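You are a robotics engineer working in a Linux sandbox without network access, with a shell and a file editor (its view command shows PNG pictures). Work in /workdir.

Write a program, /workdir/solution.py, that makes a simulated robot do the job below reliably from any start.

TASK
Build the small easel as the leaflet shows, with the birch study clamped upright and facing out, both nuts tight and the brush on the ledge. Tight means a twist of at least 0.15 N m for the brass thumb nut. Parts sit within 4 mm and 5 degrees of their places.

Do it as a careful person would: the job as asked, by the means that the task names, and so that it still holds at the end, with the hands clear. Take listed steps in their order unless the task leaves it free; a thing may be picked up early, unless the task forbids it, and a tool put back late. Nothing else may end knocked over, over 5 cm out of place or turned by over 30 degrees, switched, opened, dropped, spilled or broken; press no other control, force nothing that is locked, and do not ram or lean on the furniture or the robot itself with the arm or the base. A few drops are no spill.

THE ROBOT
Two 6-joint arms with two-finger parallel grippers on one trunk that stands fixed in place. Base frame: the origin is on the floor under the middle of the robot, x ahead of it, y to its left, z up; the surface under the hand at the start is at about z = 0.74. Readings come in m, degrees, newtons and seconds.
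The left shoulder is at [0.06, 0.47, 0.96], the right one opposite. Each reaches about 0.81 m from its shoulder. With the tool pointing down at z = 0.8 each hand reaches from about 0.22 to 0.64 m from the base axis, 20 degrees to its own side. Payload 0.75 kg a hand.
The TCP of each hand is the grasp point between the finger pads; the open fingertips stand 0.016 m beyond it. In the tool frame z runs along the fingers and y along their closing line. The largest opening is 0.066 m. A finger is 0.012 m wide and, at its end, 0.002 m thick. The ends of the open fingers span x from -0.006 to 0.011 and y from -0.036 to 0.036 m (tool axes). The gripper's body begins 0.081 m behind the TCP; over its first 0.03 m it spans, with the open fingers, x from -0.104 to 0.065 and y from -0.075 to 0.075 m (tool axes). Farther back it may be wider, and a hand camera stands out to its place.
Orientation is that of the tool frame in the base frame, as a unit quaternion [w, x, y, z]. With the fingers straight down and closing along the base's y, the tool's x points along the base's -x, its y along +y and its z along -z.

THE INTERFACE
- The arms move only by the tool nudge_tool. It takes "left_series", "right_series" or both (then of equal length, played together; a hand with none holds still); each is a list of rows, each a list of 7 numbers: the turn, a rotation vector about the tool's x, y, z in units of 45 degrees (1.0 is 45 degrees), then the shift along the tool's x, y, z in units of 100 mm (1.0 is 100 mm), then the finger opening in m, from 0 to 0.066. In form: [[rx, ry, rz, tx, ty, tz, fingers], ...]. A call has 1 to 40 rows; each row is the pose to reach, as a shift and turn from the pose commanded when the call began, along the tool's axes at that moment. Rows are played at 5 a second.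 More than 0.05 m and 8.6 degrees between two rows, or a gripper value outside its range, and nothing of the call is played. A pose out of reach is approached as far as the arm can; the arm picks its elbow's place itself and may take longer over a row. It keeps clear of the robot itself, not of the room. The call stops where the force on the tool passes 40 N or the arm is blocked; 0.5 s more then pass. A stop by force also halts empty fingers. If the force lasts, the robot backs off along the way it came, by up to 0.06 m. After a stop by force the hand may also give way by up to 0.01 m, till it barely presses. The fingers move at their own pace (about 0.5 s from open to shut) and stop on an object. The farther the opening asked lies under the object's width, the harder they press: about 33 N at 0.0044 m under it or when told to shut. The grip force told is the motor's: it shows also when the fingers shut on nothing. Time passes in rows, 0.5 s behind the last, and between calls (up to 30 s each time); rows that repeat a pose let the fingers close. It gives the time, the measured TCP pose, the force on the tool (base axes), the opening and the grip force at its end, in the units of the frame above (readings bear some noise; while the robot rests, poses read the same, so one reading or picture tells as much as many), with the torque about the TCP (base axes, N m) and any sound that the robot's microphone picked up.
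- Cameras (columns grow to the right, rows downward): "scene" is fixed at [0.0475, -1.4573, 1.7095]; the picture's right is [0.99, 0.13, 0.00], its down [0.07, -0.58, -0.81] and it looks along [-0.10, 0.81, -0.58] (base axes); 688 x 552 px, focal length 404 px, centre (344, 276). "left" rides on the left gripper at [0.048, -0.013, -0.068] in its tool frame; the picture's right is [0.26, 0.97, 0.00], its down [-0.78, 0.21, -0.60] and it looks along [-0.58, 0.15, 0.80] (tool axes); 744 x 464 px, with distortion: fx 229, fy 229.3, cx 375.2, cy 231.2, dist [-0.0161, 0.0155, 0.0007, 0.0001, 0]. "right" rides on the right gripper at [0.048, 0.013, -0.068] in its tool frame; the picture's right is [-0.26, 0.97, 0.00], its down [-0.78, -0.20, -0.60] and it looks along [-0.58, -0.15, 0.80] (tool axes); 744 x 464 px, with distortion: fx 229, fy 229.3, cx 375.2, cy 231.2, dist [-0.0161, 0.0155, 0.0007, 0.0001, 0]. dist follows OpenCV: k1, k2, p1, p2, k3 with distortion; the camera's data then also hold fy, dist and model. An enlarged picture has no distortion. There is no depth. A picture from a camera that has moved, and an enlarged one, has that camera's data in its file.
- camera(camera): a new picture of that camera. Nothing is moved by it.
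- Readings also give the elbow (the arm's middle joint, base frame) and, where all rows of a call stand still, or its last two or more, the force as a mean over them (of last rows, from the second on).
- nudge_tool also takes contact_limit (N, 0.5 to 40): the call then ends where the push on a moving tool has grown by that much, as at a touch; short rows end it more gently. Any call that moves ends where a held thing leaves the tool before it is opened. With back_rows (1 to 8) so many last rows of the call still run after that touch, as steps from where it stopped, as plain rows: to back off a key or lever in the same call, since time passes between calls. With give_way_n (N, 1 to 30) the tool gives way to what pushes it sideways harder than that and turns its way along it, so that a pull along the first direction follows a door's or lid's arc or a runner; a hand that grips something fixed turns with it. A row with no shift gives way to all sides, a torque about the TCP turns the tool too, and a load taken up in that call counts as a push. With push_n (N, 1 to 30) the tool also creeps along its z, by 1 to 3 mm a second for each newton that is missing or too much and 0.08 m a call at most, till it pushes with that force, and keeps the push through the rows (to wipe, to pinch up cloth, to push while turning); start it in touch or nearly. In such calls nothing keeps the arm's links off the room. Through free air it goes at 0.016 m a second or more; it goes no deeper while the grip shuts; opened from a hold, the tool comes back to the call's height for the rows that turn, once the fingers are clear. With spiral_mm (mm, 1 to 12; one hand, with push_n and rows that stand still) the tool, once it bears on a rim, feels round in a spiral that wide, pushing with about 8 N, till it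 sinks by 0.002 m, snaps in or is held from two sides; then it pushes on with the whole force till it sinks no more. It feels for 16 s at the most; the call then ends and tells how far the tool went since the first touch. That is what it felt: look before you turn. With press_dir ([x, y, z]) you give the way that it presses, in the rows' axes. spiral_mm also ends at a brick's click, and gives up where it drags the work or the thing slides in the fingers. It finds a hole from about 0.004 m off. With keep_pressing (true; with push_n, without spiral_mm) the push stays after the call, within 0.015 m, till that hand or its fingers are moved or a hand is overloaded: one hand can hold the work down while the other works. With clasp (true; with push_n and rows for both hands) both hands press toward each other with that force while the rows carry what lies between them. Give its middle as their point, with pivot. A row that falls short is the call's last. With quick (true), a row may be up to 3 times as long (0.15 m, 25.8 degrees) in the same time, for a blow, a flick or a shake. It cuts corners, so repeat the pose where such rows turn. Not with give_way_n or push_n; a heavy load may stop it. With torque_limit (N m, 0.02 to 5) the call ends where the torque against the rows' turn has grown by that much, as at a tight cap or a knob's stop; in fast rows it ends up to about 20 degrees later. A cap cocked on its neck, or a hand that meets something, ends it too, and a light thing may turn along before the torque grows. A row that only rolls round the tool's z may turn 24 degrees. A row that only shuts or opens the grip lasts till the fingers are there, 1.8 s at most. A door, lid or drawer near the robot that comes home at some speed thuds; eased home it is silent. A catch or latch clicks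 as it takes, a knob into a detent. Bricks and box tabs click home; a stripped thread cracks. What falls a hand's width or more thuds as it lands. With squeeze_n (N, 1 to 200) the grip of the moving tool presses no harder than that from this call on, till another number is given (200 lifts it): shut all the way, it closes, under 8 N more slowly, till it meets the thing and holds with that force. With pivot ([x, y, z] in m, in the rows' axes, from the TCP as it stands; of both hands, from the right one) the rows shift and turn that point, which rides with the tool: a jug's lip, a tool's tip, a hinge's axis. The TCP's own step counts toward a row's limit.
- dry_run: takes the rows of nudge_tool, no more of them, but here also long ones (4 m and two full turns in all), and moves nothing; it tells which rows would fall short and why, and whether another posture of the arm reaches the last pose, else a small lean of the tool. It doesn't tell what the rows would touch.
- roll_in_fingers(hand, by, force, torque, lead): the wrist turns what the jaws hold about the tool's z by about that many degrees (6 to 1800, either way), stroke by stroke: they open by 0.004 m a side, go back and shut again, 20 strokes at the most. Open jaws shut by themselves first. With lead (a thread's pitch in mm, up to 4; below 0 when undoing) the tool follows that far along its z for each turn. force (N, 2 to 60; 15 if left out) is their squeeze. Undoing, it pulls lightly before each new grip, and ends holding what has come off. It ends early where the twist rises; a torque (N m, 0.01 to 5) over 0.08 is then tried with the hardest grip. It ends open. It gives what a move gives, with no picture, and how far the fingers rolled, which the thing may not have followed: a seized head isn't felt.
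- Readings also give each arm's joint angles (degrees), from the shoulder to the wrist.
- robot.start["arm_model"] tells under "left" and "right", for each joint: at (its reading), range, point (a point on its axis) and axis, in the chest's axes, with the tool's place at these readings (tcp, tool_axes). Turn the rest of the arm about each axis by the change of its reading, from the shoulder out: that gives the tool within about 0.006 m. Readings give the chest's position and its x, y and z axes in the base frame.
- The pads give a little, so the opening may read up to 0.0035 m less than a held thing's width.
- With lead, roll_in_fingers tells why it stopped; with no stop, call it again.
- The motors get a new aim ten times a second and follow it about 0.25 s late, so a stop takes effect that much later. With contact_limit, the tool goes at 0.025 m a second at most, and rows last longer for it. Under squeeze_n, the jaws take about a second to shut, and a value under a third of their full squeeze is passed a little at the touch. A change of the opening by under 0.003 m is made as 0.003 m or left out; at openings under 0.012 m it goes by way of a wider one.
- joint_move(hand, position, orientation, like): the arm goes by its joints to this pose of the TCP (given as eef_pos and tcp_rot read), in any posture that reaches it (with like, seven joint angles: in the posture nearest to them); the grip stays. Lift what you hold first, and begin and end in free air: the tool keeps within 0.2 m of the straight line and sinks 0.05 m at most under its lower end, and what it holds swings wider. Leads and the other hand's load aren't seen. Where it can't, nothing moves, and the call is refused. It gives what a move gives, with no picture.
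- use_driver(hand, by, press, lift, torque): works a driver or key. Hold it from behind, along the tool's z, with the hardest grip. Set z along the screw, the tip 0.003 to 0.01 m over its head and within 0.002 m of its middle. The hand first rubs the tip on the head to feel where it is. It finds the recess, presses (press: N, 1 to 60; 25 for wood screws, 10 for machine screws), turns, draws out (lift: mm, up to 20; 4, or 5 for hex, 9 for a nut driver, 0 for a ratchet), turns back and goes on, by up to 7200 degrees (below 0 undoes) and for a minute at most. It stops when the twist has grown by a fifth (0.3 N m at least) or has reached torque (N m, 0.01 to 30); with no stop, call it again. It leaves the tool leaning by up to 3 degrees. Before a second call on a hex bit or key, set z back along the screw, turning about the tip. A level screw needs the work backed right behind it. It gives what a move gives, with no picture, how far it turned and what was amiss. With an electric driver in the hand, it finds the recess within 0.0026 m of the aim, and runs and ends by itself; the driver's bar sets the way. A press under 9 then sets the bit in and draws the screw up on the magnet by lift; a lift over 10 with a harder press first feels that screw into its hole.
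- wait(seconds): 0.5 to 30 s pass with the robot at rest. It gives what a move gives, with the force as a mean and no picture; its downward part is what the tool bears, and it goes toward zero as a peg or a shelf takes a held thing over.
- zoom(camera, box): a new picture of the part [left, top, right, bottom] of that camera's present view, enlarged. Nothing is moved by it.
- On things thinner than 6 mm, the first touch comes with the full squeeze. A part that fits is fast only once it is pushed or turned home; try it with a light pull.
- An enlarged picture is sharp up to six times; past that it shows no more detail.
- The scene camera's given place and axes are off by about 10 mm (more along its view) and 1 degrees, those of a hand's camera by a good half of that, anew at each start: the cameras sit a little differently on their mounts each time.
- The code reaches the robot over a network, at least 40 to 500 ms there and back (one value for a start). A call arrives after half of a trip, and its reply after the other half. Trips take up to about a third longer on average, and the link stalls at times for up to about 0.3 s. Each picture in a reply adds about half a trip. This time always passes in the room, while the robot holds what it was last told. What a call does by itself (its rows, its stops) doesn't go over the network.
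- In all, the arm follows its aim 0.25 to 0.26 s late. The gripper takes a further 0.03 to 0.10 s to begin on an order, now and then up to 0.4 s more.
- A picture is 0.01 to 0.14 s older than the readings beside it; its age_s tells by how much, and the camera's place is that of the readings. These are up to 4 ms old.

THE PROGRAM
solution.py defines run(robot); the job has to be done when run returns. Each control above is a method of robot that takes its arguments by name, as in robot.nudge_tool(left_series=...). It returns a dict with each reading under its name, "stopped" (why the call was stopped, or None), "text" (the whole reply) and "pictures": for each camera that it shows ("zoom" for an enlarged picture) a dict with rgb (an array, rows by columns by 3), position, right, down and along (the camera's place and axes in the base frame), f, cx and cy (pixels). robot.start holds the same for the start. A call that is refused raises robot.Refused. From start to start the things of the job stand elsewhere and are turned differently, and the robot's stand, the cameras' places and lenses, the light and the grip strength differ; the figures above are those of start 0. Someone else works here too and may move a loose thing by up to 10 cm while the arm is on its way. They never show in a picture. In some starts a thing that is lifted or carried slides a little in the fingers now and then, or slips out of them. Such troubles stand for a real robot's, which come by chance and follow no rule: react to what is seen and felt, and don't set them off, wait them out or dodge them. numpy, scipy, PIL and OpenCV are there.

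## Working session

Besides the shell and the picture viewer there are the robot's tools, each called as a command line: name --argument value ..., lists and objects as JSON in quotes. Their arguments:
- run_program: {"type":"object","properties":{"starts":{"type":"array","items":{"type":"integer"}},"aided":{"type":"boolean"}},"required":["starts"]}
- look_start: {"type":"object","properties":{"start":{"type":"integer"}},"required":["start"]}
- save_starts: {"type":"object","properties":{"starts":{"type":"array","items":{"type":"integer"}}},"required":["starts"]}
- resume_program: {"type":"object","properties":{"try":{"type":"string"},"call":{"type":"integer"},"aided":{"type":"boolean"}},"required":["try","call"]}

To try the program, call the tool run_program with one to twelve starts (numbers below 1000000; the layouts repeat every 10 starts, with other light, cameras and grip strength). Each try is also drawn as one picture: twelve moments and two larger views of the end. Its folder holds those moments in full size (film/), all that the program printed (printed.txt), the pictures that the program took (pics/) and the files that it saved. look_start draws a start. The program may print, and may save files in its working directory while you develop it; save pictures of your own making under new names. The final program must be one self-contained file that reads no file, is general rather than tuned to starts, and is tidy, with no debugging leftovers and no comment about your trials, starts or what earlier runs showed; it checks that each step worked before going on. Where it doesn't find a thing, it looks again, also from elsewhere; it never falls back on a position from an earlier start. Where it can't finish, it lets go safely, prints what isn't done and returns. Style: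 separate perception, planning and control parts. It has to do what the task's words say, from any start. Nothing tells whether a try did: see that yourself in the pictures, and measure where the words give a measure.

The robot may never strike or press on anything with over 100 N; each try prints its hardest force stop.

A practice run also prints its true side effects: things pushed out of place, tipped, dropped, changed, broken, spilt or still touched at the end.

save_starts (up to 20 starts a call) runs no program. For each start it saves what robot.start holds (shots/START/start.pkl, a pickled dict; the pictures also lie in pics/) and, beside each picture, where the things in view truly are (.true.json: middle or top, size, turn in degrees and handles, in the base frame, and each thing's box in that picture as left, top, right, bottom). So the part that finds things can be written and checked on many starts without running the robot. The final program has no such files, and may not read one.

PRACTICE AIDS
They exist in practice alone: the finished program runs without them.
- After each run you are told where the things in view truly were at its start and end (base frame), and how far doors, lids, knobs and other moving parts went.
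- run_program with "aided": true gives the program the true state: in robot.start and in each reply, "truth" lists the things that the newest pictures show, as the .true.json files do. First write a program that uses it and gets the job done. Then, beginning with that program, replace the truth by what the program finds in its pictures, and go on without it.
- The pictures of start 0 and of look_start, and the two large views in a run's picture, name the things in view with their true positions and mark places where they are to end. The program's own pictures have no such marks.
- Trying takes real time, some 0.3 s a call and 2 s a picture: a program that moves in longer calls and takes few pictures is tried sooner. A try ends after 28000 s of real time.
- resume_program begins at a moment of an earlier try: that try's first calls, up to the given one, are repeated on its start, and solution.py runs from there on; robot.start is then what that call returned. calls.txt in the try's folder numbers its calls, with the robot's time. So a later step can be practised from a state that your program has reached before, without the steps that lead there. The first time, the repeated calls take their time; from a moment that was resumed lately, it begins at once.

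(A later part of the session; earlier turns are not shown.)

```bash
cd /workdir; cat src/o_*.py src/oa_*.py src/ob_*.py src/p_*.py
```

```text
# ============================================================================
# CONTROL 3: seating a part on the easel, with the other hand's camera watching
# ============================================================================


class Seating:
    """One attempt to lower a held part onto its seat."""

    def __init__(self, handling, name, place):
        self.handling, self.tracker, self.planner, self.name = handling, handling.tracker, handling.planner, name
        self.side, self.fitting = self.tracker.parent[name], FITTINGS_OF[kind(name)]
        self.arm, self.seat = handling.arms[self.side], inv(self.tracker.place("base")) @ place
        self.tips = np.outer(self.fitting.tips, EY)
        self.guides = self.planner.posts(name, self.seat) or ["ledge" if self.tracker.parent.get("ledge") == "base" else "base"]
        self.views = []

    def place(self, height):
        return self.planner.over_seat(self.name, self.seat, height)

    def tool(self, height):
        return self.place(height) @ inv(self.tracker.local[self.name])

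    def offsets(self):
        return self.planner.offsets(self.name, self.seat)

    def height(self):
        return self.offsets()[:, 2].mean()

    def astray(self):
        """How far the part is off its way down, and by how much it is turned."""
        return np.abs(self.offsets()[:, :2]).max(), apart(self.tracker.place(self.name), self.place(0))[1]

    def doubt(self):
        """How uncertain it is where the part's tips are across their way down."""
        deviations = []
        for guide in self.guides:
            covariance = self.tracker.belief(guide, self.name)[1]
            slopes = [(inv(self.planner.easel()) @ self.tracker.place(self.name))[:2, :3] @ np.c_[np.eye(3), -skew(tip)] for tip in self.tips]
            deviations.append(min(np.linalg.eigvalsh(slope @ covariance @ slope.T)[-1] for slope in slopes) ** 0.5)
        return max(deviations)

    def new_view(self, height):
        """Brings the other hand's camera to a new view of the tips at about this height."""
        watcher, top = OTHER[self.side], self.fitting.gates[0] + self.fitting.drop + HOVER
        busy = [self.tool(level) for level in np.linspace(0, top, 2 + int(top / 0.04))] + [self.tool(0) @ shift(z=-STAND_OFF)]
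        near = 0.09 + 0.8 * np.ptp(self.fitting.tips)
        self.handling.watch(watcher, self.place(height)[:3, 3], [self.name] + self.guides, busy, distances=(near, 0.32), used=self.views)
        self.views.append(self.tracker.place(watcher + " camera")[:3, 3])

    def inspect(self, touched=(), wide=False):
        """Measures the part and what guides it with both cameras. Tells whether the part was seen."""
        eyes, names, touched = self.handling.eyes, self.guides + [self.name], set(touched)
        margin = np.array(list(itertools.product((-1, 1), repeat=3))) * (0.07 if wide else 0.04)
        around = (apply(self.tracker.place(self.name), self.tips)[:, None] + margin).reshape(-1, 3)
        seen = eyes.look(self.side, names, np.vstack([eyes.whole(self.name), around]), touched)
        seen |= eyes.look(OTHER[self.side], names, np.vstack([eyes.whole(self.name), around]) if wide else around, touched - seen)
        return self.name in seen

    def line_up(self, height):
        """Holds the part in free air right over its way down."""
        for attempt in range(7):
            tips, leeway = apply(self.tracker.local[self.name], np.vstack([self.tips, 0.05 * EZ])), self.fitting.leeway * (1 + 0.1 * attempt)
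            self.arm.settle(self.tool(height), 0.35 * leeway, tips, self.planner.easel()[:3, 2])
            if not self.inspect() or self.doubt() > 0.45 * leeway:
                self.new_view(height)
            elif self.astray()[0] + 1.2 * self.doubt() < leeway and self.astray()[1] < 1.2 + 0.2 * attempt:
                return
        raise Trouble(f"the {self.name} cannot be lined up")

    def lower(self, height):
        """Lowers the part, which may rub. Tells whether it got there."""
        self.arm.line(self.tool(height), CREEP if self.height() - height < 0.03 else SLOW, free=False)
        self.inspect(["base", self.name, *self.guides])
        return self.height() < max(height, self.fitting.drop) + 0.0025

    def levels(self):
        """The heights at which to stop and look on the way down."""
        marks = [gate - 0.008 for gate in self.fitting.gates if gate > 0.015] + [self.fitting.drop - 0.003]
        levels = marks[:1]
        for upper, lower in zip(marks, marks[1:]):
            levels += list(np.linspace(upper, lower, 2 + int((upper - lower) / 0.035))[1:])
        return levels

    def run(self):
        first = self.fitting.gates[0] + self.fitting.drop
        self.handling.make_way(self.side, [self.tool(0), self.tool(first + HOVER), self.tool(0) @ shift(z=-STAND_OFF)])
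        if self.planner.progress(self.name) == "loose":
            self.handling.travel(self.side, [self.planner.approach(self.name) @ self.tool(0)])
        self.new_view(first)
        self.inspect([self.name], wide=True)
        for _ in range(3):
            self.line_up(first + 0.005)
            if all(self.lower(level) or self.lower(level) for level in self.levels()):
                return
            self.arm.line(self.tool(first + 0.012), free=False)
            self.new_view(first)
            self.inspect([self.name], wide=True)
        raise Trouble(f"the {self.name} does not go down")


# ============================================================================
# CONTROL 4: dragging a part that stays on what bears it
# ============================================================================


class Dragging:
    """Pulls a pinched part along in short stages. It learns how hard the part drags, since the soft arm gives way to that."""

    def __init__(self, handling, side, name, friction):
        self.handling, self.tracker, self.side, self.name = handling, handling.tracker, side, name
        self.arm, self.friction = handling.arms[side], friction
        self.first = self.arm.tool()

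    def pinch(self):
        return apply(self.arm.tool(), PINCH)

    def pull(self, step, yaw=0.0):
        """Shifts the pinch by a level step, and turns the hand about the vertical."""
        tracker, arm, before, turned = self.tracker, self.arm, self.pinch(), heading(self.arm.tool() @ inv(self.first))
        rotation, goal = rz(turned + yaw) @ self.first, np.r_[(before + step)[:2], apply(self.first, PINCH)[2]]
        direction = unit(step)
        if not arm.line(pose(rotation, goal) @ shift(*-PINCH), 1.5 * CREEP, free=False, force=self.friction * direction):
            raise Trouble(f"the {self.name} is stuck")
        give = np.radians(arm.give(tracker.angles(self.side), direction)) @ (arm.tool()[:3, :3] @ ARM.jacobian(tracker.angles(self.side))[:3]).T
        self.friction = np.clip(self.friction + 0.6 * ((goal - self.pinch()) @ direction) / (give @ direction), 0, 10)
        went = shift(*((self.pinch() - before) * [1, 1, 0]))
        went = went @ shift(*before) @ rz(0.7 * (heading(arm.tool() @ inv(self.first)) - turned)) @ shift(*-before)
        tracker.local[self.name] = inv(tracker.place(tracker.parent[self.name])) @ went @ tracker.place(self.name)
        carry = adjoint(inv(tracker.place(self.name)) @ shift(*self.pinch()))
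        tracker.loosen(self.name, carry @ spread((1, 1, 0.4), (0.3, 0.3, 0.7 + 50 * np.linalg.norm(step))) @ carry.T)
        self.inspect()

    def inspect(self):
        eyes, seen = self.handling.eyes, set()
        for side in (OTHER[self.side], self.side):
            seen |= eyes.look(side, [self.name], eyes.whole(self.name, 0.02), {self.name} - seen)
        if self.name not in seen:
            raise Trouble(f"the {self.name} is out of sight")

    def towards(self, goal):
        """One stage towards a pose of the part."""
        place = self.tracker.place(self.name)
        yaw = np.clip(heading(goal @ inv(place)), -6, 6)
        wrist = heading(self.arm.tool() @ inv(self.first))
        self.pull((apply(goal @ inv(place), self.pinch()) - self.pinch()) * [1, 1, 0], np.clip(wrist + yaw, -20, 20) - wrist)


# ============================================================================
# CONTROL 5: turning a nut down on its stud
# ============================================================================

PITCH, STROKE = 0.001, 250
RESISTING, TIGHT = 0.07, 0.21


class Screwing:
    """Turns a nut that sits on its stud, stroke by stroke from straight above, till the wrist feels that it is tight."""

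    def __init__(self, handling, name):
        self.handling, self.tracker, self.name = handling, handling.tracker, name
        self.post = handling.planner.posts(name, self.tracker.local[name])[0]
        self.arm = min(handling.arms.values(), key=lambda arm: (arm.fingers > 0, strain(arm.solve(self.rolls())).min()))
        self.side, self.idle, self.small_steps = self.arm.side, [0.06], 0

    def axis(self):
        """A pose at the foot of the nut, with its z along the stud."""
        return pose(self.tracker.place(self.post), self.tracker.place(self.name)[:3, 3])

    def turned(self, tool, angles, lead=0.0):
        axis = self.axis()
        return np.array([axis @ rz(-angle) @ shift(z=-lead * angle / 360) @ inv(axis) @ tool for angle in angles])

    def rolls(self):
        """The tool's poses all round the nut."""
        return self.turned(self.axis() @ shift(z=0.007) @ ry(180) @ shift(*-NUT_PINCH), np.arange(0, 360, 3))

    def first_tool(self):
        """The one in which a stroke begins."""
        tools = self.rolls()
        return tools[np.nan_to_num(np.abs(self.arm.solve(tools)[:, 5] + STROKE / 2), nan=np.inf).argmin()]

    def roll(self):
        return self.tracker.angles(self.side)[5]

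    def height(self):
        return self.tracker.belief("rail", self.name)[0][2, 3] - shape_of("rail").size[2]

    def twist(self):
        """The torque of the wrist on the nut."""
        return -read_pose(self.arm.reply, self.side)[:3, 2] @ self.arm.reply[self.side + "_wrist_torque"]

    def sweep(self, tools, **options):
        path = self.arm.solve(tools)
        if not np.isfinite(path).all():
            raise Trouble(f"the {self.side} arm cannot turn the {self.name}")
        return self.arm.follow(path, FAST, free=False, **options)

    def stroke(self):
        """Turns the gripped nut as far as the wrist goes, in small steps where it resists. Tells whether it is tight."""
        first, way, width = self.arm.tool(), STROKE / 2 - self.roll(), self.tracker.opening[self.side]
        turned = twist = 0
        while turned < way - 3 and self.tracker.opening[self.side] > width - 0.0018:
            step, limit = (3, {}) if self.small_steps else ((way - turned) / np.ceil((way - turned) / 90), {"torque_limit": 0.12})
            roll, angles = self.roll(), turned + np.linspace(0, step, 2 + int(step / 5))
            free = self.sweep(self.turned(first, angles, PITCH), force=-2 * self.axis()[:3, 2], **limit)
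            turned += step if free else max(0, self.roll() - roll)
            before, twist = twist, self.twist() - np.median(self.idle)
            if twist > TIGHT + 0.06 or before + twist > 2 * TIGHT:
                return True
            self.small_steps = 4 if not free or twist > RESISTING else max(0, self.small_steps - 1)
            self.idle += [self.twist()] * (not self.small_steps)
        self.tracker.local[self.name] = self.tracker.local[self.name] @ shift(z=-PITCH * turned / 360)
        return False

    def inspect(self):
        eyes = self.handling.eyes
        if self.name not in eyes.look(self.side, ["rail", self.post, self.name], eyes.whole(self.name, 0.02), [self.post, self.name]):
            raise Trouble(f"the {self.name} is not seen on its stud")

    def regrip(self):
        """Opens the fingers, turns them back, and shuts them on the nut again."""
        arm = self.arm
        if self.tracker.opening[self.side] < NUT_WIDTH - 0.005:
            raise Trouble(f"the fingers have slid off the {self.name}")
        arm.relax()
        arm.grip(NUT_WIDTH + 0.012)
        self.sweep(self.turned(self.first_tool(), np.linspace(self.roll() + STROKE / 2, 0, 50)))
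        self.inspect()
        if arm.settle(self.first_tool(), 0.0012) > 0.003 or abs(arm.grip(0) - NUT_WIDTH) > 0.002:
            raise Trouble(f"the fingers did not close on the {self.name}")

    def run(self):
        self.handling.make_way(self.side, self.rolls()[::10])
        if self.arm.fingers > 0:
            self.handling.close_on(self.side, self.name, Grasps([inv(self.tracker.place(self.name)) @ self.first_tool()], [NUT_WIDTH], [0]))
        for _ in range(18):
            if self.stroke():
                self.handling.let_go(self.side)
                self.tracker.loosen(self.name, spread((0.3, 0.3, 1.5), 0.3))
                self.inspect()
                if self.height() < 0.003:
                    return
                break
            self.regrip()
        raise Trouble(f"the {self.name} does not go down its thread")


# ============================================================================
# THE JOB
# ============================================================================


class Job(Handling):
    def __init__(self, robot):
        super().__init__(robot)
        self.tight, self.friction = set(), {"base": 4.0, "study": 0.8}

    # ---- trying till it works

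    @contextlib.contextmanager
    def attempt(self, action):
        """Tells the planner whether an action worked."""
        self.planner.setbacks[action] += 1
        yield
        self.planner.setbacks.clear()

    def recover(self):
        """Frees the hands that carry nothing, and makes sure of where the easel stands."""
        for side, arm in self.arms.items():
            name = self.tracker.held(side)
            if name and not arm.holds():
                self.tracker.forget(name)
            if arm.fingers == 0 and not self.tracker.held(side):
                self.let_go(side)
        if self.tracker.knows("base") and not (any(self.sight(side, "base") for side in SIDES) or self.visit("base")):
            self.tracker.forget("base")
        self.find(["base"])

    def persist(self, what, done, step, tries=14):
        troubled = False
        for _ in range(tries):
            try:
                if troubled:
                    self.recover()
                troubled = False
                if done():
                    return
                step()
            except (Trouble, self.robot.Refused) as trouble:
                print("Trying again:", trouble)
                troubled = True
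        if troubled or not done():
            raise Trouble(what)

    # ---- fitting parts

    def seat(self, side, name, step):
        tracker, seating = self.tracker, Seating(self, name, step.place)
        seating.run()
        if kind(name) == "nut":
            tracker.attach(name, "base")
            return
        self.let_go(side)
        tracker.add(name, "base", inv(tracker.place("base")) @ seating.place(0), shape_of(name).spread(1.5, 1.2))
        if not [watcher for watcher in SIDES if self.sight(watcher, name)] or self.planner.progress(name) != "seated":
            self.locate(name)
        if self.planner.progress(name) != "seated":
            tracker.attach(name, "room")
            raise Trouble(f"the {name} does not sit in its place")

    def advance(self, name, steps=None):
        """Takes one step with a part towards its seat."""
        self.find(["base", name])
        held, progress = self.tracker.parent[name] in SIDES, self.planner.progress(name)
        if progress == "seated" and not held:
            return self.tracker.attach(name, "base")
        plan = self.planner.next_step(name, steps) if held else self.planner.first_step(name, steps)
        if not plan:
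            raise Trouble(f"there is no way to handle the {name}")
        side, grasp, step = plan
        with self.attempt(step.action if held else "pick up"):
            if held:
                {"seat": self.seat, "hand over": self.hand_over, "lay": self.lay}[step.action](side, name, step)
            else:
                (self.take if progress == "entered" else self.pick_up)(side, name, grasp)

    def fitted(self, name):
        return self.tracker.parent.get(name) == "base"

    def fit(self, name):
        self.persist(f"the {name} is not fitted", lambda: self.fitted(name), lambda: self.advance(name))

    def screw_on(self, name):
        def step():
            if self.fitted(name):
                Screwing(self, name).run()
                self.tight.add(name)
            else:
                self.advance(name)

        self.persist(f"the {name} is not tight", lambda: name in self.tight, step, 18)

    def make_handy(self, name):
        """Moves a nut that the finished frame would put out of reach."""
        later, lane = self.planner.foresee()

        def allowed(places, gap=0.025):
            clear = Obstacles([(SHAPES["base"], place) for place in lane[::3]]).gaps_of(shape_of(name), places) > gap
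            return clear & later.handy(name, places)

        def done():
            place = self.tracker.parent.get(name) == "room" and self.tracker.place(name)
            return np.any(place) and place[2, 2] > 0.97 and allowed(place[None], 0.005)[0]

        steps = functools.partial(self.planner.lay_aside, allowed=allowed), *self.planner.ways_down()
        with contextlib.suppress(Trouble):
            if not done():
                self.locate(name)
        with contextlib.suppress(Trouble):
            self.persist(f"the {name} is not put by", done, lambda: self.advance(name, steps), 8)
        self.put_down()

    def put_down(self):
        """Lays down what the hands hold."""
        for name in filter(None, [self.tracker.held(side) for side in SIDES]):
            self.persist(f"the {name} cannot be put down", lambda: self.tracker.parent.get(name) not in SIDES,
                         lambda: self.advance(name, self.planner.ways_down()), 5)

    # ---- dragging

    def drag(self, name, places, tolerance):
        """Drags a part through as many of some poses (in the axes of what bears it) as one grasp allows."""
        tracker = self.tracker
        bearer = tracker.parent[name]
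        plan = self.planner.grasp_along(name, tracker.place(bearer) @ places)
        if not plan:
            raise Trouble(f"there is no way to drag the {name}")
        side, grasp, count = plan
        with self.attempt("drag"):
            busy = [tracker.place(bearer) @ place @ grasp.poses[0] for place in places[:count:3]]
            focus = middle_of(name, tracker.place(bearer) @ places[count // 2])
            self.watch(OTHER[side], focus, [name], busy, distances=(0.25, 0.45), elevations=(25, 70))
            self.close_on(side, name, grasp)
            dragging = Dragging(self, side, name, self.friction[name])
            for place in places[count - 1::-3][::-1]:
                dragging.towards(tracker.place(bearer) @ place)
            for _ in range(4):
                if count == len(places) and apart(tracker.local[name], places[-1])[0] > tolerance:
                    dragging.towards(tracker.place(bearer) @ places[-1])
            self.let_go(side)
            dragging.inspect()

    def centre_study(self):
        """Slides the study along the ledge till it is in front of the mast."""
        def offset():
            return self.tracker.local["study"][1, 3]

        def step():
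            ways = np.linspace(0, -offset(), 2 + int(abs(offset()) / 0.005))[1:]
            self.drag("study", np.array([shift(y=way) for way in ways]) @ self.tracker.local["study"], 0.001)

        self.persist("the study is not in the middle", lambda: abs(offset()) < 0.002, step, 6)

    def check_study(self):
        """The study may have crept along the ledge while the easel was dragged."""
        self.tracker.loosen("study", SHAPES["study"].spread((0.5, 3, 0.3), 0.3))
        self.persist("the study is not seen", lambda: self.visit("study"), lambda: None, 2)
        self.centre_study()

    def easel_to_station(self):
        """Drags the easel to where an arm can get right above its studs."""
        def lane():
            return self.planner.lane(self.tracker.place("home"), self.planner.nut_costs)

        self.tracker.add("home", "base", np.eye(4), spread(0.01, 0.01))
        self.tracker.attach("home", "room")
        self.persist("the studs are out of reach", lambda: len(lane()) < 4, lambda: self.drag("base", lane()[1:], 0.01), 8)

    def easel_home(self):
        def done():
            far, turned = apart(self.tracker.place("base"), self.tracker.place("home"))
            return far < 0.004 and turned < 4.5

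        def step():
            home = self.tracker.place("home")
            lane = self.planner.lane(home, lambda places: 500 * np.linalg.norm((places - home)[:, :3, 3], axis=1))
            self.drag("base", lane[len(lane) > 1:], 0.0025)

        if self.tracker.knows("home"):
            self.persist("the easel is not back in its place", done, step, 8)

    # ---- the order of things

    def prepare(self):
        for side in SIDES:
            self.calibrate(side)
        for side in SIDES:
            self.eyes.survey(side, [])
        self.find(["base", *LOOSE_PARTS])

    def withdraw(self):
        for side in SIDES + SIDES[:1]:
            self.park(side)

    def steps(self):
        yield self.prepare
        for name in NUTS:
            yield functools.partial(self.make_handy, name)
        for name in FRAME:
            yield functools.partial(self.fit, name)
            if name == "study":
                yield self.centre_study
        yield self.easel_to_station
        for name in NUTS:
            yield functools.partial(self.screw_on, name)
        yield self.easel_home
        yield self.check_study
        yield functools.partial(self.fit, "brush")
        yield self.withdraw

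    def give_up(self):
        """Leaves things as safe and tidy as it can, and tells what is missing."""
        for step in (self.recover, self.put_down, self.easel_home, self.withdraw):
            with contextlib.suppress(Trouble, self.robot.Refused):
                step()
        missing = [name for name in (*FRAME, "brush") if not self.fitted(name)] + [name for name in NUTS if name not in self.tight]
        print("Not in place or not tight:", ", ".join(missing) or "nothing")


def run(robot):
    job = Job(robot)
    try:
        for step in job.steps():
            step()
    except (Trouble, robot.Refused) as trouble:
        print("Not done:", trouble)
        job.give_up()
```

```bash
cd /workdir; cat src/k_*.py
```

```text
# ============================================================================
# PLANNING 3: the next step that brings a part nearer to its seat, and where to watch from
# ============================================================================

# action: "seat", "hand over" or "lay". place: the part's pose at the end of it. grasp: that of the other hand.
Step = collections.namedtuple("Step", "action cost place grasp")
RESTING = {side: np.array([shift(x, sign * y, z) @ ry(180) for x, y, z in ((0.3, 0.43, 1.06), (0.3, 0.55, 1.1), (0.38, 0.45, 1.13))])
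           for side, sign in zip(SIDES, (1, -1))}


class Planner:
    def __init__(self, tracker):
        self.tracker, self.rng = tracker, np.random.default_rng(0)
        self.setbacks = collections.Counter()

    def scenery(self, without=()):
        """The bodies of the room and of all parts that no hand holds."""
        tracker = self.tracker
        bodies = [(ROBOT_AND_TABLE, tracker.place("trunk"))]
        if tracker.knows("board"):
            bodies.append((BEYOND_BOARD, tracker.place("board")))
        free = [name for name in tracker.parts() if name not in without and tracker.parent[name] not in SIDES]
        return bodies + [(shape_of(name), tracker.place(name)) for name in free]

    def arm(self, side, angles=None):
        """The bodies of an arm and of what it holds."""
        tracker = self.tracker
        bodies = arm_bodies(tracker.linkage(side), side, tracker.angles(side) if angles is None else angles, tracker.opening[side])
        return bodies + [(shape_of(name), bodies[-1][1] @ tracker.local[name]) for name in tracker.children(side)]

    def space(self, side, bodies):
        """The room for an arm with what it holds."""
        name = self.tracker.held(side)
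        return Space(self.tracker.linkage(side), side, bodies, name and (shape_of(name), self.tracker.local[name]))

    def stand_off(self, side, tool, opening):
        """How far back along the fingers from a pose of the tool the hand is clear of things, or as clear as it gets."""
        backs, space = STAND_OFF + 0.015 * np.arange(6), self.space(side, self.scenery() + self.arm(OTHER[side]))
        postures = space.linkage.solve(np.array([tool @ shift(z=-back) for back in backs]))
        gaps, within = np.full(len(backs), -FAR), np.isfinite(postures).all(axis=1)
        gaps[within] = space.gaps(postures[within], opening)
        usable = np.minimum.accumulate(gaps) > min(gaps[0] - 0.002, 0.004)
        return backs[np.where(usable, np.minimum(gaps, PATH_GAP + 0.004) - 0.05 * backs, -1).argmax()]

    def route(self, side, goal, gap=-0.002):
        space, opening = self.space(side, self.scenery() + self.arm(OTHER[side])), self.tracker.opening[side]
        return space.route(self.tracker.angles(side), goal, opening, self.rng) if space.gaps(goal[None], opening)[0] > gap else None

    def costs(self, side, name, grasps, places, lift=EZ * LIFT, without=()):
        """For each grasp and place, the cost of taking the part from there or of setting it down.
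        In the grasp that it is held in, the fingers may just touch something."""
        if not len(grasps) or not len(places):
            return np.full((len(grasps), max(1, len(places))), np.inf)
        lines = lines_of(np.array(places), grasps, lift)
        space = Space(self.tracker.linkage(side), side, self.scenery((name, *without)))
        gap = -0.001 if len(grasps) == 1 and self.tracker.parent[name] == side else WORK_GAP
        cost = space.cost_along(lines.reshape(-1, *lines.shape[2:]), np.repeat(grasps.openings, len(places)), gap)
        return cost.reshape(len(grasps), len(places)) + ((grasps.twists(kind(name), np.array(places)) / 0.08) ** 2 if lift.any() else 0)

    # ---- seats

    def easel(self):
        return self.tracker.place("base") @ SOCKETS

    def seats(self, name):
        """The poses in the room, all alike, of the first seat for this kind of part that is still free."""
        tracker, fitting = self.tracker, FITTINGS_OF[kind(name)]
        taken = [tracker.place(other)[:3, 3] for other in tracker.children("base") if kind(other) == kind(name) and other != name]
        seats = [self.easel() @ seat for seat in fitting.seats]
        seat = next(seat for seat in seats if all(np.linalg.norm(seat[:3, 3] - spot) > 0.03 for spot in taken))
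        return seat @ np.array(fitting.alike)

    def way_up(self, name):
        """The way from a seat, for each unit of height. The brush comes in at a slant, as it rolls off the lower finger."""
        return self.easel()[:3, :3] @ (EZ - 0.4 * EX * (name == "brush"))

    def over_seat(self, name, seat, height):
        """The pose at a height over a seat (in the base's axes), with the part's holes round the posts as they really stand."""
        tracker = self.tracker
        place, holes, crossings = shift(*self.way_up(name) * height) @ tracker.place("base") @ seat, [], []
        for post in self.posts(name, seat):
            relative = inv(place) @ tracker.place(post)
            crossings.append(relative[:2, 3] - relative[:2, 2] * relative[2, 3] / relative[2, 2])
            holes.append((0, POST_GAP * round(crossings[-1][1] / POST_GAP)))
        if not holes:
            return place
        holes, misses = np.array(holes), np.array(crossings) - holes
        yaw = -(holes[:, 1] @ misses[:, 0]) / (holes[:, 1] @ holes[:, 1] + 1e-9)
        return place @ shift(*misses.mean(axis=0)) @ rz(np.degrees(yaw))

    def offsets(self, name, seat):
        """Where a part's tips are from their way down to a seat, and how high above it, in the sockets' axes."""
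        tips, axes = np.outer(FITTINGS_OF[kind(name)].tips, EY), self.easel()[:3, :3]
        now = apply(self.tracker.place(name), tips)
        height = ((now - apply(self.over_seat(name, seat, 0), tips)) @ axes)[:, 2].mean()
        return (now - apply(self.over_seat(name, seat, height), tips)) @ axes + height * EZ

    def progress(self, name):
        """Tells whether a part is "seated", has "entered" its way down and stuck, or is "loose"."""
        place, fitting = self.tracker.place(name), FITTINGS_OF[kind(name)]
        seat = min(self.seats(name), key=lambda seat: np.dot(apart(seat, place), (1000, 1)))
        offsets, turned = self.offsets(name, inv(self.tracker.place("base")) @ seat), apart(seat, place)[1]
        aside, height = np.abs(offsets[:, :2]).max(), offsets[:, 2].max()
        if aside < 0.004 and height < 0.0035 + fitting.drop * (kind(name) == "nut") and turned < 7:
            return "seated"
        return "entered" if aside < 0.008 and height < fitting.gates[0] + 0.003 and turned < 15 else "loose"

    def approach(self, name):
        """From where a part comes to its seat, as a shift in the room."""
        fitting = FITTINGS_OF[kind(name)]
        aside = self.easel()[:3, :3] @ (-0.03, 0, 0.01) * (name == "study")
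        return shift(*aside + self.way_up(name) * (fitting.gates[0] + fitting.drop + HOVER))

    def posts(self, name, seat):
        """The posts that guide a part to its seat (in the base's axes)."""
        tracker, wanted = self.tracker, {"ledge": "upright", "rail": "upright", "nut": "upright", "clamp": "mast"}.get(kind(name))
        posts = [post for post in tracker.children("base") if kind(post) == wanted]
        return [post for post in posts if kind(name) != "nut" or abs(tracker.local[post][1, 3] - seat[1, 3]) < 0.03]

    def seating_costs(self, side, name, grasps):
        fitting = FITTINGS_OF[kind(name)]
        drop = self.way_up(name) * fitting.drop
        extra = off_axis(grasps) if kind(name) == "nut" else np.zeros(len(grasps))
        costs, usable = extra[:, None] + 10 * np.abs(np.array(fitting.alike)[:, 1, 3]), np.isfinite(extra)
        costs[usable] += self.costs(side, name, grasps[usable], shift(*drop) @ self.seats(name), self.approach(name)[:3, 3] - drop)
        return costs

    def final_grasps(self, name):
        """For each arm the best grasps in which it can seat the part."""
        grasps = grasps_of(kind(name))
        return {side: grasps.best(self.seating_costs(side, name, grasps).min(axis=1), 400) for side in SIDES}

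    # ---- steps with a part in the hand: each gives, for the best of some grasps, its index and the Step

    def seat(self, side, name, grasps, finals):
        costs = self.seating_costs(side, name, grasps) + grasps.costs[:, None]
        index, seat = np.unravel_index(costs.argmin(), costs.shape)
        return index, Step("seat", costs[index, seat], self.seats(name)[seat], None)

    def hand_over(self, side, name, grasps, finals):
        best = 0, Step("hand over", np.inf, None, None)
        for rank, index in enumerate(grasps.varied(30)):
            if grasps.costs[index] < best[1].cost - 0.5 and (rank < 14 or best[1].place is None):
                step = self.meeting(side, name, grasps[index], finals[OTHER[side]])
                best = min(best, (index, step), key=lambda entry: entry[1].cost)
        return best

    def meeting(self, side, name, grasp, wanted):
        """A pose in the air at which the other hand can take the part in one of the wanted grasps."""
        tracker, other, none = self.tracker, OTHER[side], Step("hand over", np.inf, None, None)
        if not len(wanted):
            return none
        backs = np.array([shift(z=-back) for back in (0, STAND_OFF / 2, STAND_OFF)])
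        giving = grasp.poses[0] @ backs
        giver = Obstacles([(shape, tool) for tool in giving for shape in (HANDS[side], finger_blocks(round(1000 * grasp.openings[0])))])
        gaps = np.min([giver.hand_gaps(other, wanted.poses @ back, wanted.openings, 0.025) for back in backs], axis=0)
        wanted = wanted.best(np.where(gaps > 0.008, 0.01 / np.maximum(gaps, 0.008) - 0.3, np.inf), 24)
        if not len(wanted):
            return none
        turns = Rotation.random(2500, random_state=self.rng).as_matrix()
        middles = self.rng.uniform((0.28, -0.16, 0.93), (0.52, 0.16, 1.18), (len(turns), 3))
        places = poses(turns, middles - turns @ shape_of(name).centre)
        own = tracker.linkage(side).solve(places[:, None] @ giving)
        free = np.isfinite(own).all(axis=(1, 2))
        places, own = places[free], own[free]
        theirs = tracker.linkage(other).solve(places[:, None, None] @ wanted.poses[:, None] @ backs)
        costs = wanted.costs + strain(theirs).max(axis=2) + strain(own).max(axis=1)[:, None]
        costs += np.nan_to_num(self.way(other, theirs[:, :, 0]) + self.way(side, own[:, :1]))
        scenery = self.scenery((name,))
        for flat in np.argsort(costs, axis=None)[:60]:
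            at, index = np.unravel_index(flat, costs.shape)
            if not np.isfinite(costs[at, index]):
                break
            arms = {side: (own[at], grasp.openings[0]), other: (theirs[at, index], wanted.openings[index])}
            gaps = [Obstacles(scenery).gaps_of(shape_of(name), places[at:at + 1])[0] - 0.02]
            for arm, (angles, opening) in arms.items():
                facing = arm_bodies(tracker.linkage(OTHER[arm]), OTHER[arm], arms[OTHER[arm]][0][0], arms[OTHER[arm]][1])
                load = shape_of(name), inv(grasp.poses[0] if arm == side else wanted.poses[index])
                gaps.append(Space(tracker.linkage(arm), arm, facing).gaps(angles, opening).min() - 0.007)
                gaps.append(Space(tracker.linkage(arm), arm, scenery, load).gaps(angles, opening).min() - PATH_GAP)
            if min(gaps) > 0:
                return Step("hand over", grasp.costs[0] + costs[at, index], places[at], wanted[index])
        return none

    def way(self, side, angles):
        """A small cost for the way that an arm has to go."""
        return 0.3 * np.abs(angles - self.tracker.angles(side)) @ LEVERS

    def spots(self, name, way, count=1500):
        """Free poses on the board at which the part could be laid."""
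        board, shape = self.tracker.place("board"), shape_of(name)
        if name == "study":
            return board @ HOLDER[None]
        points = apply(board, np.c_[self.rng.uniform(-BOARD_HALF, BOARD_HALF, (count, 2)), np.zeros(count)])
        yaws = poses(spin(2, self.rng.uniform(0, 360, count)), points * [1, 1, 0])
        places = yaws @ laid(name, way)
        corners = np.einsum("nij,cj->nci", (inv(board) @ places)[:, :2], np.c_[shape.corners.reshape(-1, 3), np.ones(8 * len(shape.corners))])
        places = places[np.all(np.abs(corners) < BOARD_HALF - 0.012, axis=(1, 2))]
        others = [body for body in self.scenery((name, "board")) if body[0] is not ROBOT_AND_TABLE] + [(FITTINGS, board)]
        return places[Obstacles(others).gaps_of(shape, places, 0.025) > 0.018]

    def lay_for(self, side, name, grasps, takers, spots):
        """Laying the part on one of some spots, from which an arm can take it in one of its grasps (takers)."""
        later = np.full(len(spots), np.inf)
        for arm, wanted in takers.items():
            if len(wanted):
                later = np.minimum(later, (self.costs(arm, name, wanted, spots) + wanted.costs[:, None]).min(axis=0))
        alike = np.array([move for move in FITTINGS_OF[kind(name)].alike if not move[:3, 3].any()])
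        grasps = grasps[np.arange(min(len(grasps), 80 if len(alike) < 3 else 12))]
        good = np.argsort(later)[:min(120, 12000 // (len(grasps) * len(alike)), np.isfinite(later).sum())]
        if not len(good):
            return 0, Step("lay", np.inf, None, None)
        places = (spots[good, None] @ alike).reshape(-1, 4, 4)
        costs = self.costs(side, name, grasps, places) + grasps.costs[:, None] + np.repeat(later[good], len(alike))
        index, spot = np.unravel_index(costs.argmin(), costs.shape)
        return index, Step("lay", costs[index, spot], places[spot], None)

    def lay(self, side, name, grasps, finals):
        takers = {arm: wanted[self.spread_out(wanted, 24)] for arm, wanted in finals.items()}
        return self.lay_for(side, name, grasps, takers, self.spots(name, WAYS_TO_LIE[kind(name)][0])[:400])

    def spread_out(self, grasps, count):
        return self.rng.permutation(min(len(grasps), 4 * count))[:count]

    def lay_aside(self, side, name, grasps, finals, allowed=None):
        """Laying the part the usual way up where the other arm, or failing that this one, gets at it easily."""
        spots = self.spots(name, WAYS_TO_LIE[kind(name)][0])
        spots = spots[:400][allowed(spots[:400])] if allowed and len(spots) else spots[:200]
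        sample = self.from_above(name, laid(name, WAYS_TO_LIE[kind(name)][0]))
        takers = {OTHER[side]: sample, side: Grasps(sample.poses, sample.widths, sample.costs + (0.5 if allowed else 3))}
        return self.lay_for(side, name, grasps, takers, spots)

    def lay_over(self, side, name, grasps, finals):
        """Laying the part another way up, from which an arm can take it so as to lay it the usual way."""
        usual, *others = WAYS_TO_LIE[kind(name)]
        takers = dict.fromkeys(SIDES, self.from_above(name, laid(name, usual), 150))
        options = [self.lay_for(side, name, grasps, takers, self.spots(name, way)[:100]) for way in others]
        return min(options, key=lambda option: option[1].cost, default=(0, Step("lay", np.inf, None, None)))

    def hand_back(self, side, name, grasps, finals):
        """Handing the part over so that it can be laid down, for a fresh start."""
        grasps_above = self.from_above(name, laid(name, WAYS_TO_LIE[kind(name)][0]), 400)
        return self.hand_over(side, name, grasps, {OTHER[side]: grasps_above.best(self.rng.uniform(0, 1, len(grasps_above)), 400)})

    def ways_down(self):
        """The kinds of step that bring a part back onto the board."""
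        return self.lay_aside, self.hand_back, self.lay_over

    def choose(self, name, options, steps=None):
        """The simplest kind of step that is open to some arm in one of its grasps (options), at the least cost."""
        finals, best = self.final_grasps(name), None
        for extra, step_with in enumerate(steps or (self.seat, self.hand_over, self.lay, *self.ways_down())):
            if best and (best[0] < extra + 1.5 or extra > 2):
                break
            for side, grasps in options.items():
                if len(grasps):
                    index, step = step_with(side, name, grasps, finals)
                    cost = step.cost + extra + 1.2 * self.setbacks[step.action]
                    if cost < (best[0] if best else np.inf):
                        best = cost, side, grasps[index], step
        return best and best[1:]

    def first_step(self, name, steps=None):
        """The arm and the grasp that should take up a part, with the Step to follow; or None."""
        grasps, place = grasps_of(kind(name)), self.tracker.place(name)
        whim = self.rng.uniform(0, self.setbacks["pick up"], len(grasps))
        return self.choose(name, {side: grasps.best(self.costs(side, name, grasps, [place])[:, 0] + whim, 400) for side in SIDES}, steps)

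    def next_step(self, name, steps=None):
        """The same for a part that is held."""
        side = self.tracker.parent[name]
        grasp = Grasps([inv(self.tracker.local[name])], [self.tracker.opening[side]], [0.0])
        return self.choose(name, {side: grasp}, steps)

    # ---- dragging

    def nut_costs(self, bases):
        """For each pose of the base, the strain of the arm that can best turn both nuts from above."""
        tools = np.array([[SOCKETS @ seat @ shift(z=height) @ rz(roll) @ ry(180) for seat in FITTINGS_OF["nut"].seats
                           for height in (0.01, 0.055)] for roll in (0, 180)])
        strains = [strain(self.tracker.linkage(side).solve(bases[:, None, None] @ tools)) for side in SIDES]
        return 2 * np.min(strains, axis=(0, 2)).max(axis=1)

    def lane(self, home, goal_costs):
        """Poses along which the easel can be dragged over the board to the best goal. All have the heading of home."""
        tracker, step = self.tracker, 0.006
        cells = np.stack(np.meshgrid(np.arange(-22, 6), np.arange(-44, 45)), axis=-1).reshape(-1, 2)
        places = home @ poses(np.tile(np.eye(3), (len(cells), 1, 1)), np.c_[cells * step, np.zeros(len(cells))])
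        pads = np.array([apply_each(inv(tracker.place("board")) @ places, np.r_[pad, 0]) for pad in rectangle(0, 0, 0.07, 0.116)])
        inside = (BOARD_HALF - np.abs(pads[..., :2])).min(axis=(0, 2))
        loose = [(shape_of(name), tracker.place(name)) for name in tracker.children("room") if name not in ("base", "board")]
        gaps = Obstacles(loose + [(FITTINGS, tracker.place("board"))]).gaps_of(SHAPES["base"], places)
        prices = 1 + (0.015 / np.maximum(np.minimum(gaps, inside), 0.001)) ** 2
        pairs = cKDTree(cells).query_pairs(2.3, output_type="ndarray")
        lengths = np.linalg.norm(np.diff(cells[pairs], axis=1)[:, 0], axis=1) * step * prices[pairs].mean(axis=1)
        start = np.linalg.norm(places[:, :3, 3] - tracker.place("base")[:3, 3], axis=1).argmin()
        ways, before = dijkstra(coo_matrix((lengths, pairs.T), (len(cells),) * 2), False, start, return_predecessors=True)
        costs = 3 * ways + goal_costs(places) + 0.1 * prices
        chain = [costs.argmin() if np.isfinite(costs.min()) else start]
        while chain[-1] != start:
            chain.append(before[chain[-1]])
        return places[chain[::-1]]

    def foresee(self):
        """A planner for the time when the finished frame has been dragged to where its nuts are turned; and the lane to there."""
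        tracker = copy.deepcopy(self.tracker)
        later, home = Planner(tracker), tracker.place("base")
        for name in FRAME:
            tracker.add(name, "base", inv(home) @ later.seats(name)[0], np.zeros((6, 6)))
        lane = later.lane(home, later.nut_costs)
        tracker.local["base"] = lane[-1]
        return later, lane

    def from_above(self, name, place, count=60):
        """A sample of the grasps that come from above on a part that lies so."""
        every = grasps_of(kind(name))
        steep = every[(place @ every.poses)[:, 2, 2] < -0.6]
        return steep[self.rng.permutation(len(steep))[:count]]

    def handy(self, name, places):
        """For some poses of a part that lie the same way up, whether an arm gets at it easily."""
        grasps = self.from_above(name, places[0])
        return np.min([self.costs(side, name, grasps, places).min(axis=0) for side in SIDES], axis=0) < 0.5

    def grasp_along(self, name, places):
        """The arm and the grasp that can drag a part through the most of some poses, and through how many; or None."""
        every, riders, options = grasps_of(kind(name)), self.tracker.children(name), []
        for side in SIDES:
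            whim = self.rng.uniform(0, self.setbacks["drag"], len(every))
            grasps = every.best(self.costs(side, name, every, [self.tracker.place(name)], np.zeros(3))[:, 0] + whim, 3000 // len(places))
            costs = np.maximum.accumulate(self.costs(side, name, grasps, places, np.zeros(3), riders), axis=1) + grasps.costs[:, None]
            costs += np.linspace(6, 0, len(places)) - 1.5 * (np.arange(len(places)) == len(places) - 1)
            if np.isfinite(costs).any():
                index, last = np.unravel_index(costs.argmin(), costs.shape)
                options.append((costs[index, last], side, grasps[index], last + 1))
        return min(options, key=lambda option: option[0])[1:] if options else None

    # ---- views

    def cameras(self, side, foci, distances, elevations, pitches, count=1500):
        """Camera poses within reach that have a focus so far above the picture's middle; their postures and costs."""
        rng, mount = self.rng, self.tracker.local[side + " camera"]
        around = spin(2, rng.uniform(0, 360, count)) @ spin(1, 90 + rng.uniform(*elevations, count))
        turns = around @ spin(2, rng.uniform(0, 360, count)) @ spin(0, -rng.uniform(*pitches, count))
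        cameras = poses(turns, rng.choice(foci, count) - around[:, :, 2] * rng.uniform(*distances, (count, 1)))
        angles = self.tracker.linkage(side).solve(cameras @ inv(mount))
        within = np.isfinite(angles).all(axis=1)
        return cameras[within], angles[within], strain(angles[within]) + self.way(side, angles[within])

    def free_among(self, side, angles, costs, bodies, count):
        """The indices of the cheapest postures that keep clear of some bodies."""
        order = np.argsort(costs)[:4 * count]
        return order[self.space(side, bodies).gaps(angles[order], self.tracker.opening[side]) > PATH_GAP + 0.006][:count]

    def overview(self, side, points, wants, shown):
        """High postures, the best first, that show most of some points by how much each is wanted; and that amount.
        shown tells for points in the camera's axes whether they are in its open view."""
        cameras, angles, costs = self.cameras(side, points[wants > 0.2 * wants.max()], (0.25, 0.46), (50, 90), (0, 35), 2500)
        local = np.einsum("npi,nij->npj", points - cameras[:, None, :3, 3], cameras[:, :3, :3])
        sharpness = ramp((cameras[:, 2, 3, None] - BOARD_TOP) / (local ** 2).sum(axis=2), 0.8, 2.2)
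        gains = (shown(local) * sharpness) @ wants * (cameras[:, 2, 3] > BOARD_TOP + 0.24) / (1 + 0.3 * costs)
        best = self.free_among(side, angles, -gains, self.scenery(), 5)
        return angles[best], gains[best].max(initial=0)

    def view(self, side, focus, subjects, distances=(0.12, 0.32), elevations=(5, 80), busy=(), used=()):
        """Postures, the best first, from which a camera sees the edges of some bodies (subjects) near the focus.
        They keep clear of the busy bodies, and differ from the camera positions already used."""
        bodies = self.scenery() + self.arm(OTHER[side])
        cameras, angles, costs = self.cameras(side, [focus], distances, elevations, (20, 33))
        best = self.free_among(side, angles, costs, bodies + list(busy), 70)
        cameras, angles, costs = cameras[best], angles[best], costs[best]
        solids = [solid for shape, place in bodies[2:] for solid in shape.solids_at(place)]
        for k, eye in enumerate(cameras[:, :3, 3]):
            costs[k] += 6 * np.linalg.norm(eye - focus) + sum(max(0, 2 - angle_between(eye - focus, old - focus) / 25) for old in used)
            moved = [(np.c_[planes[:, :3], planes[:, 3] - planes[:, :3] @ eye], centre - eye, radius) for planes, centre, radius in solids]
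            for shape, place in subjects:
                points, _, _, seen = shape.contour(apply(inv(place), eye))
                points = apply(place, points)
                near = np.argsort(np.linalg.norm(points - focus, axis=1))[:400:4]
                lengths = np.linalg.norm(np.cross(unit(points[near] - eye), shape.direction[near] @ place[:3, :3].T), axis=1)
                costs[k] -= 1.5 * np.log((lengths * (seen[near] & ~hidden(points[near] - eye, moved))).mean() + 0.02)
        return angles[np.argsort(costs)]
```

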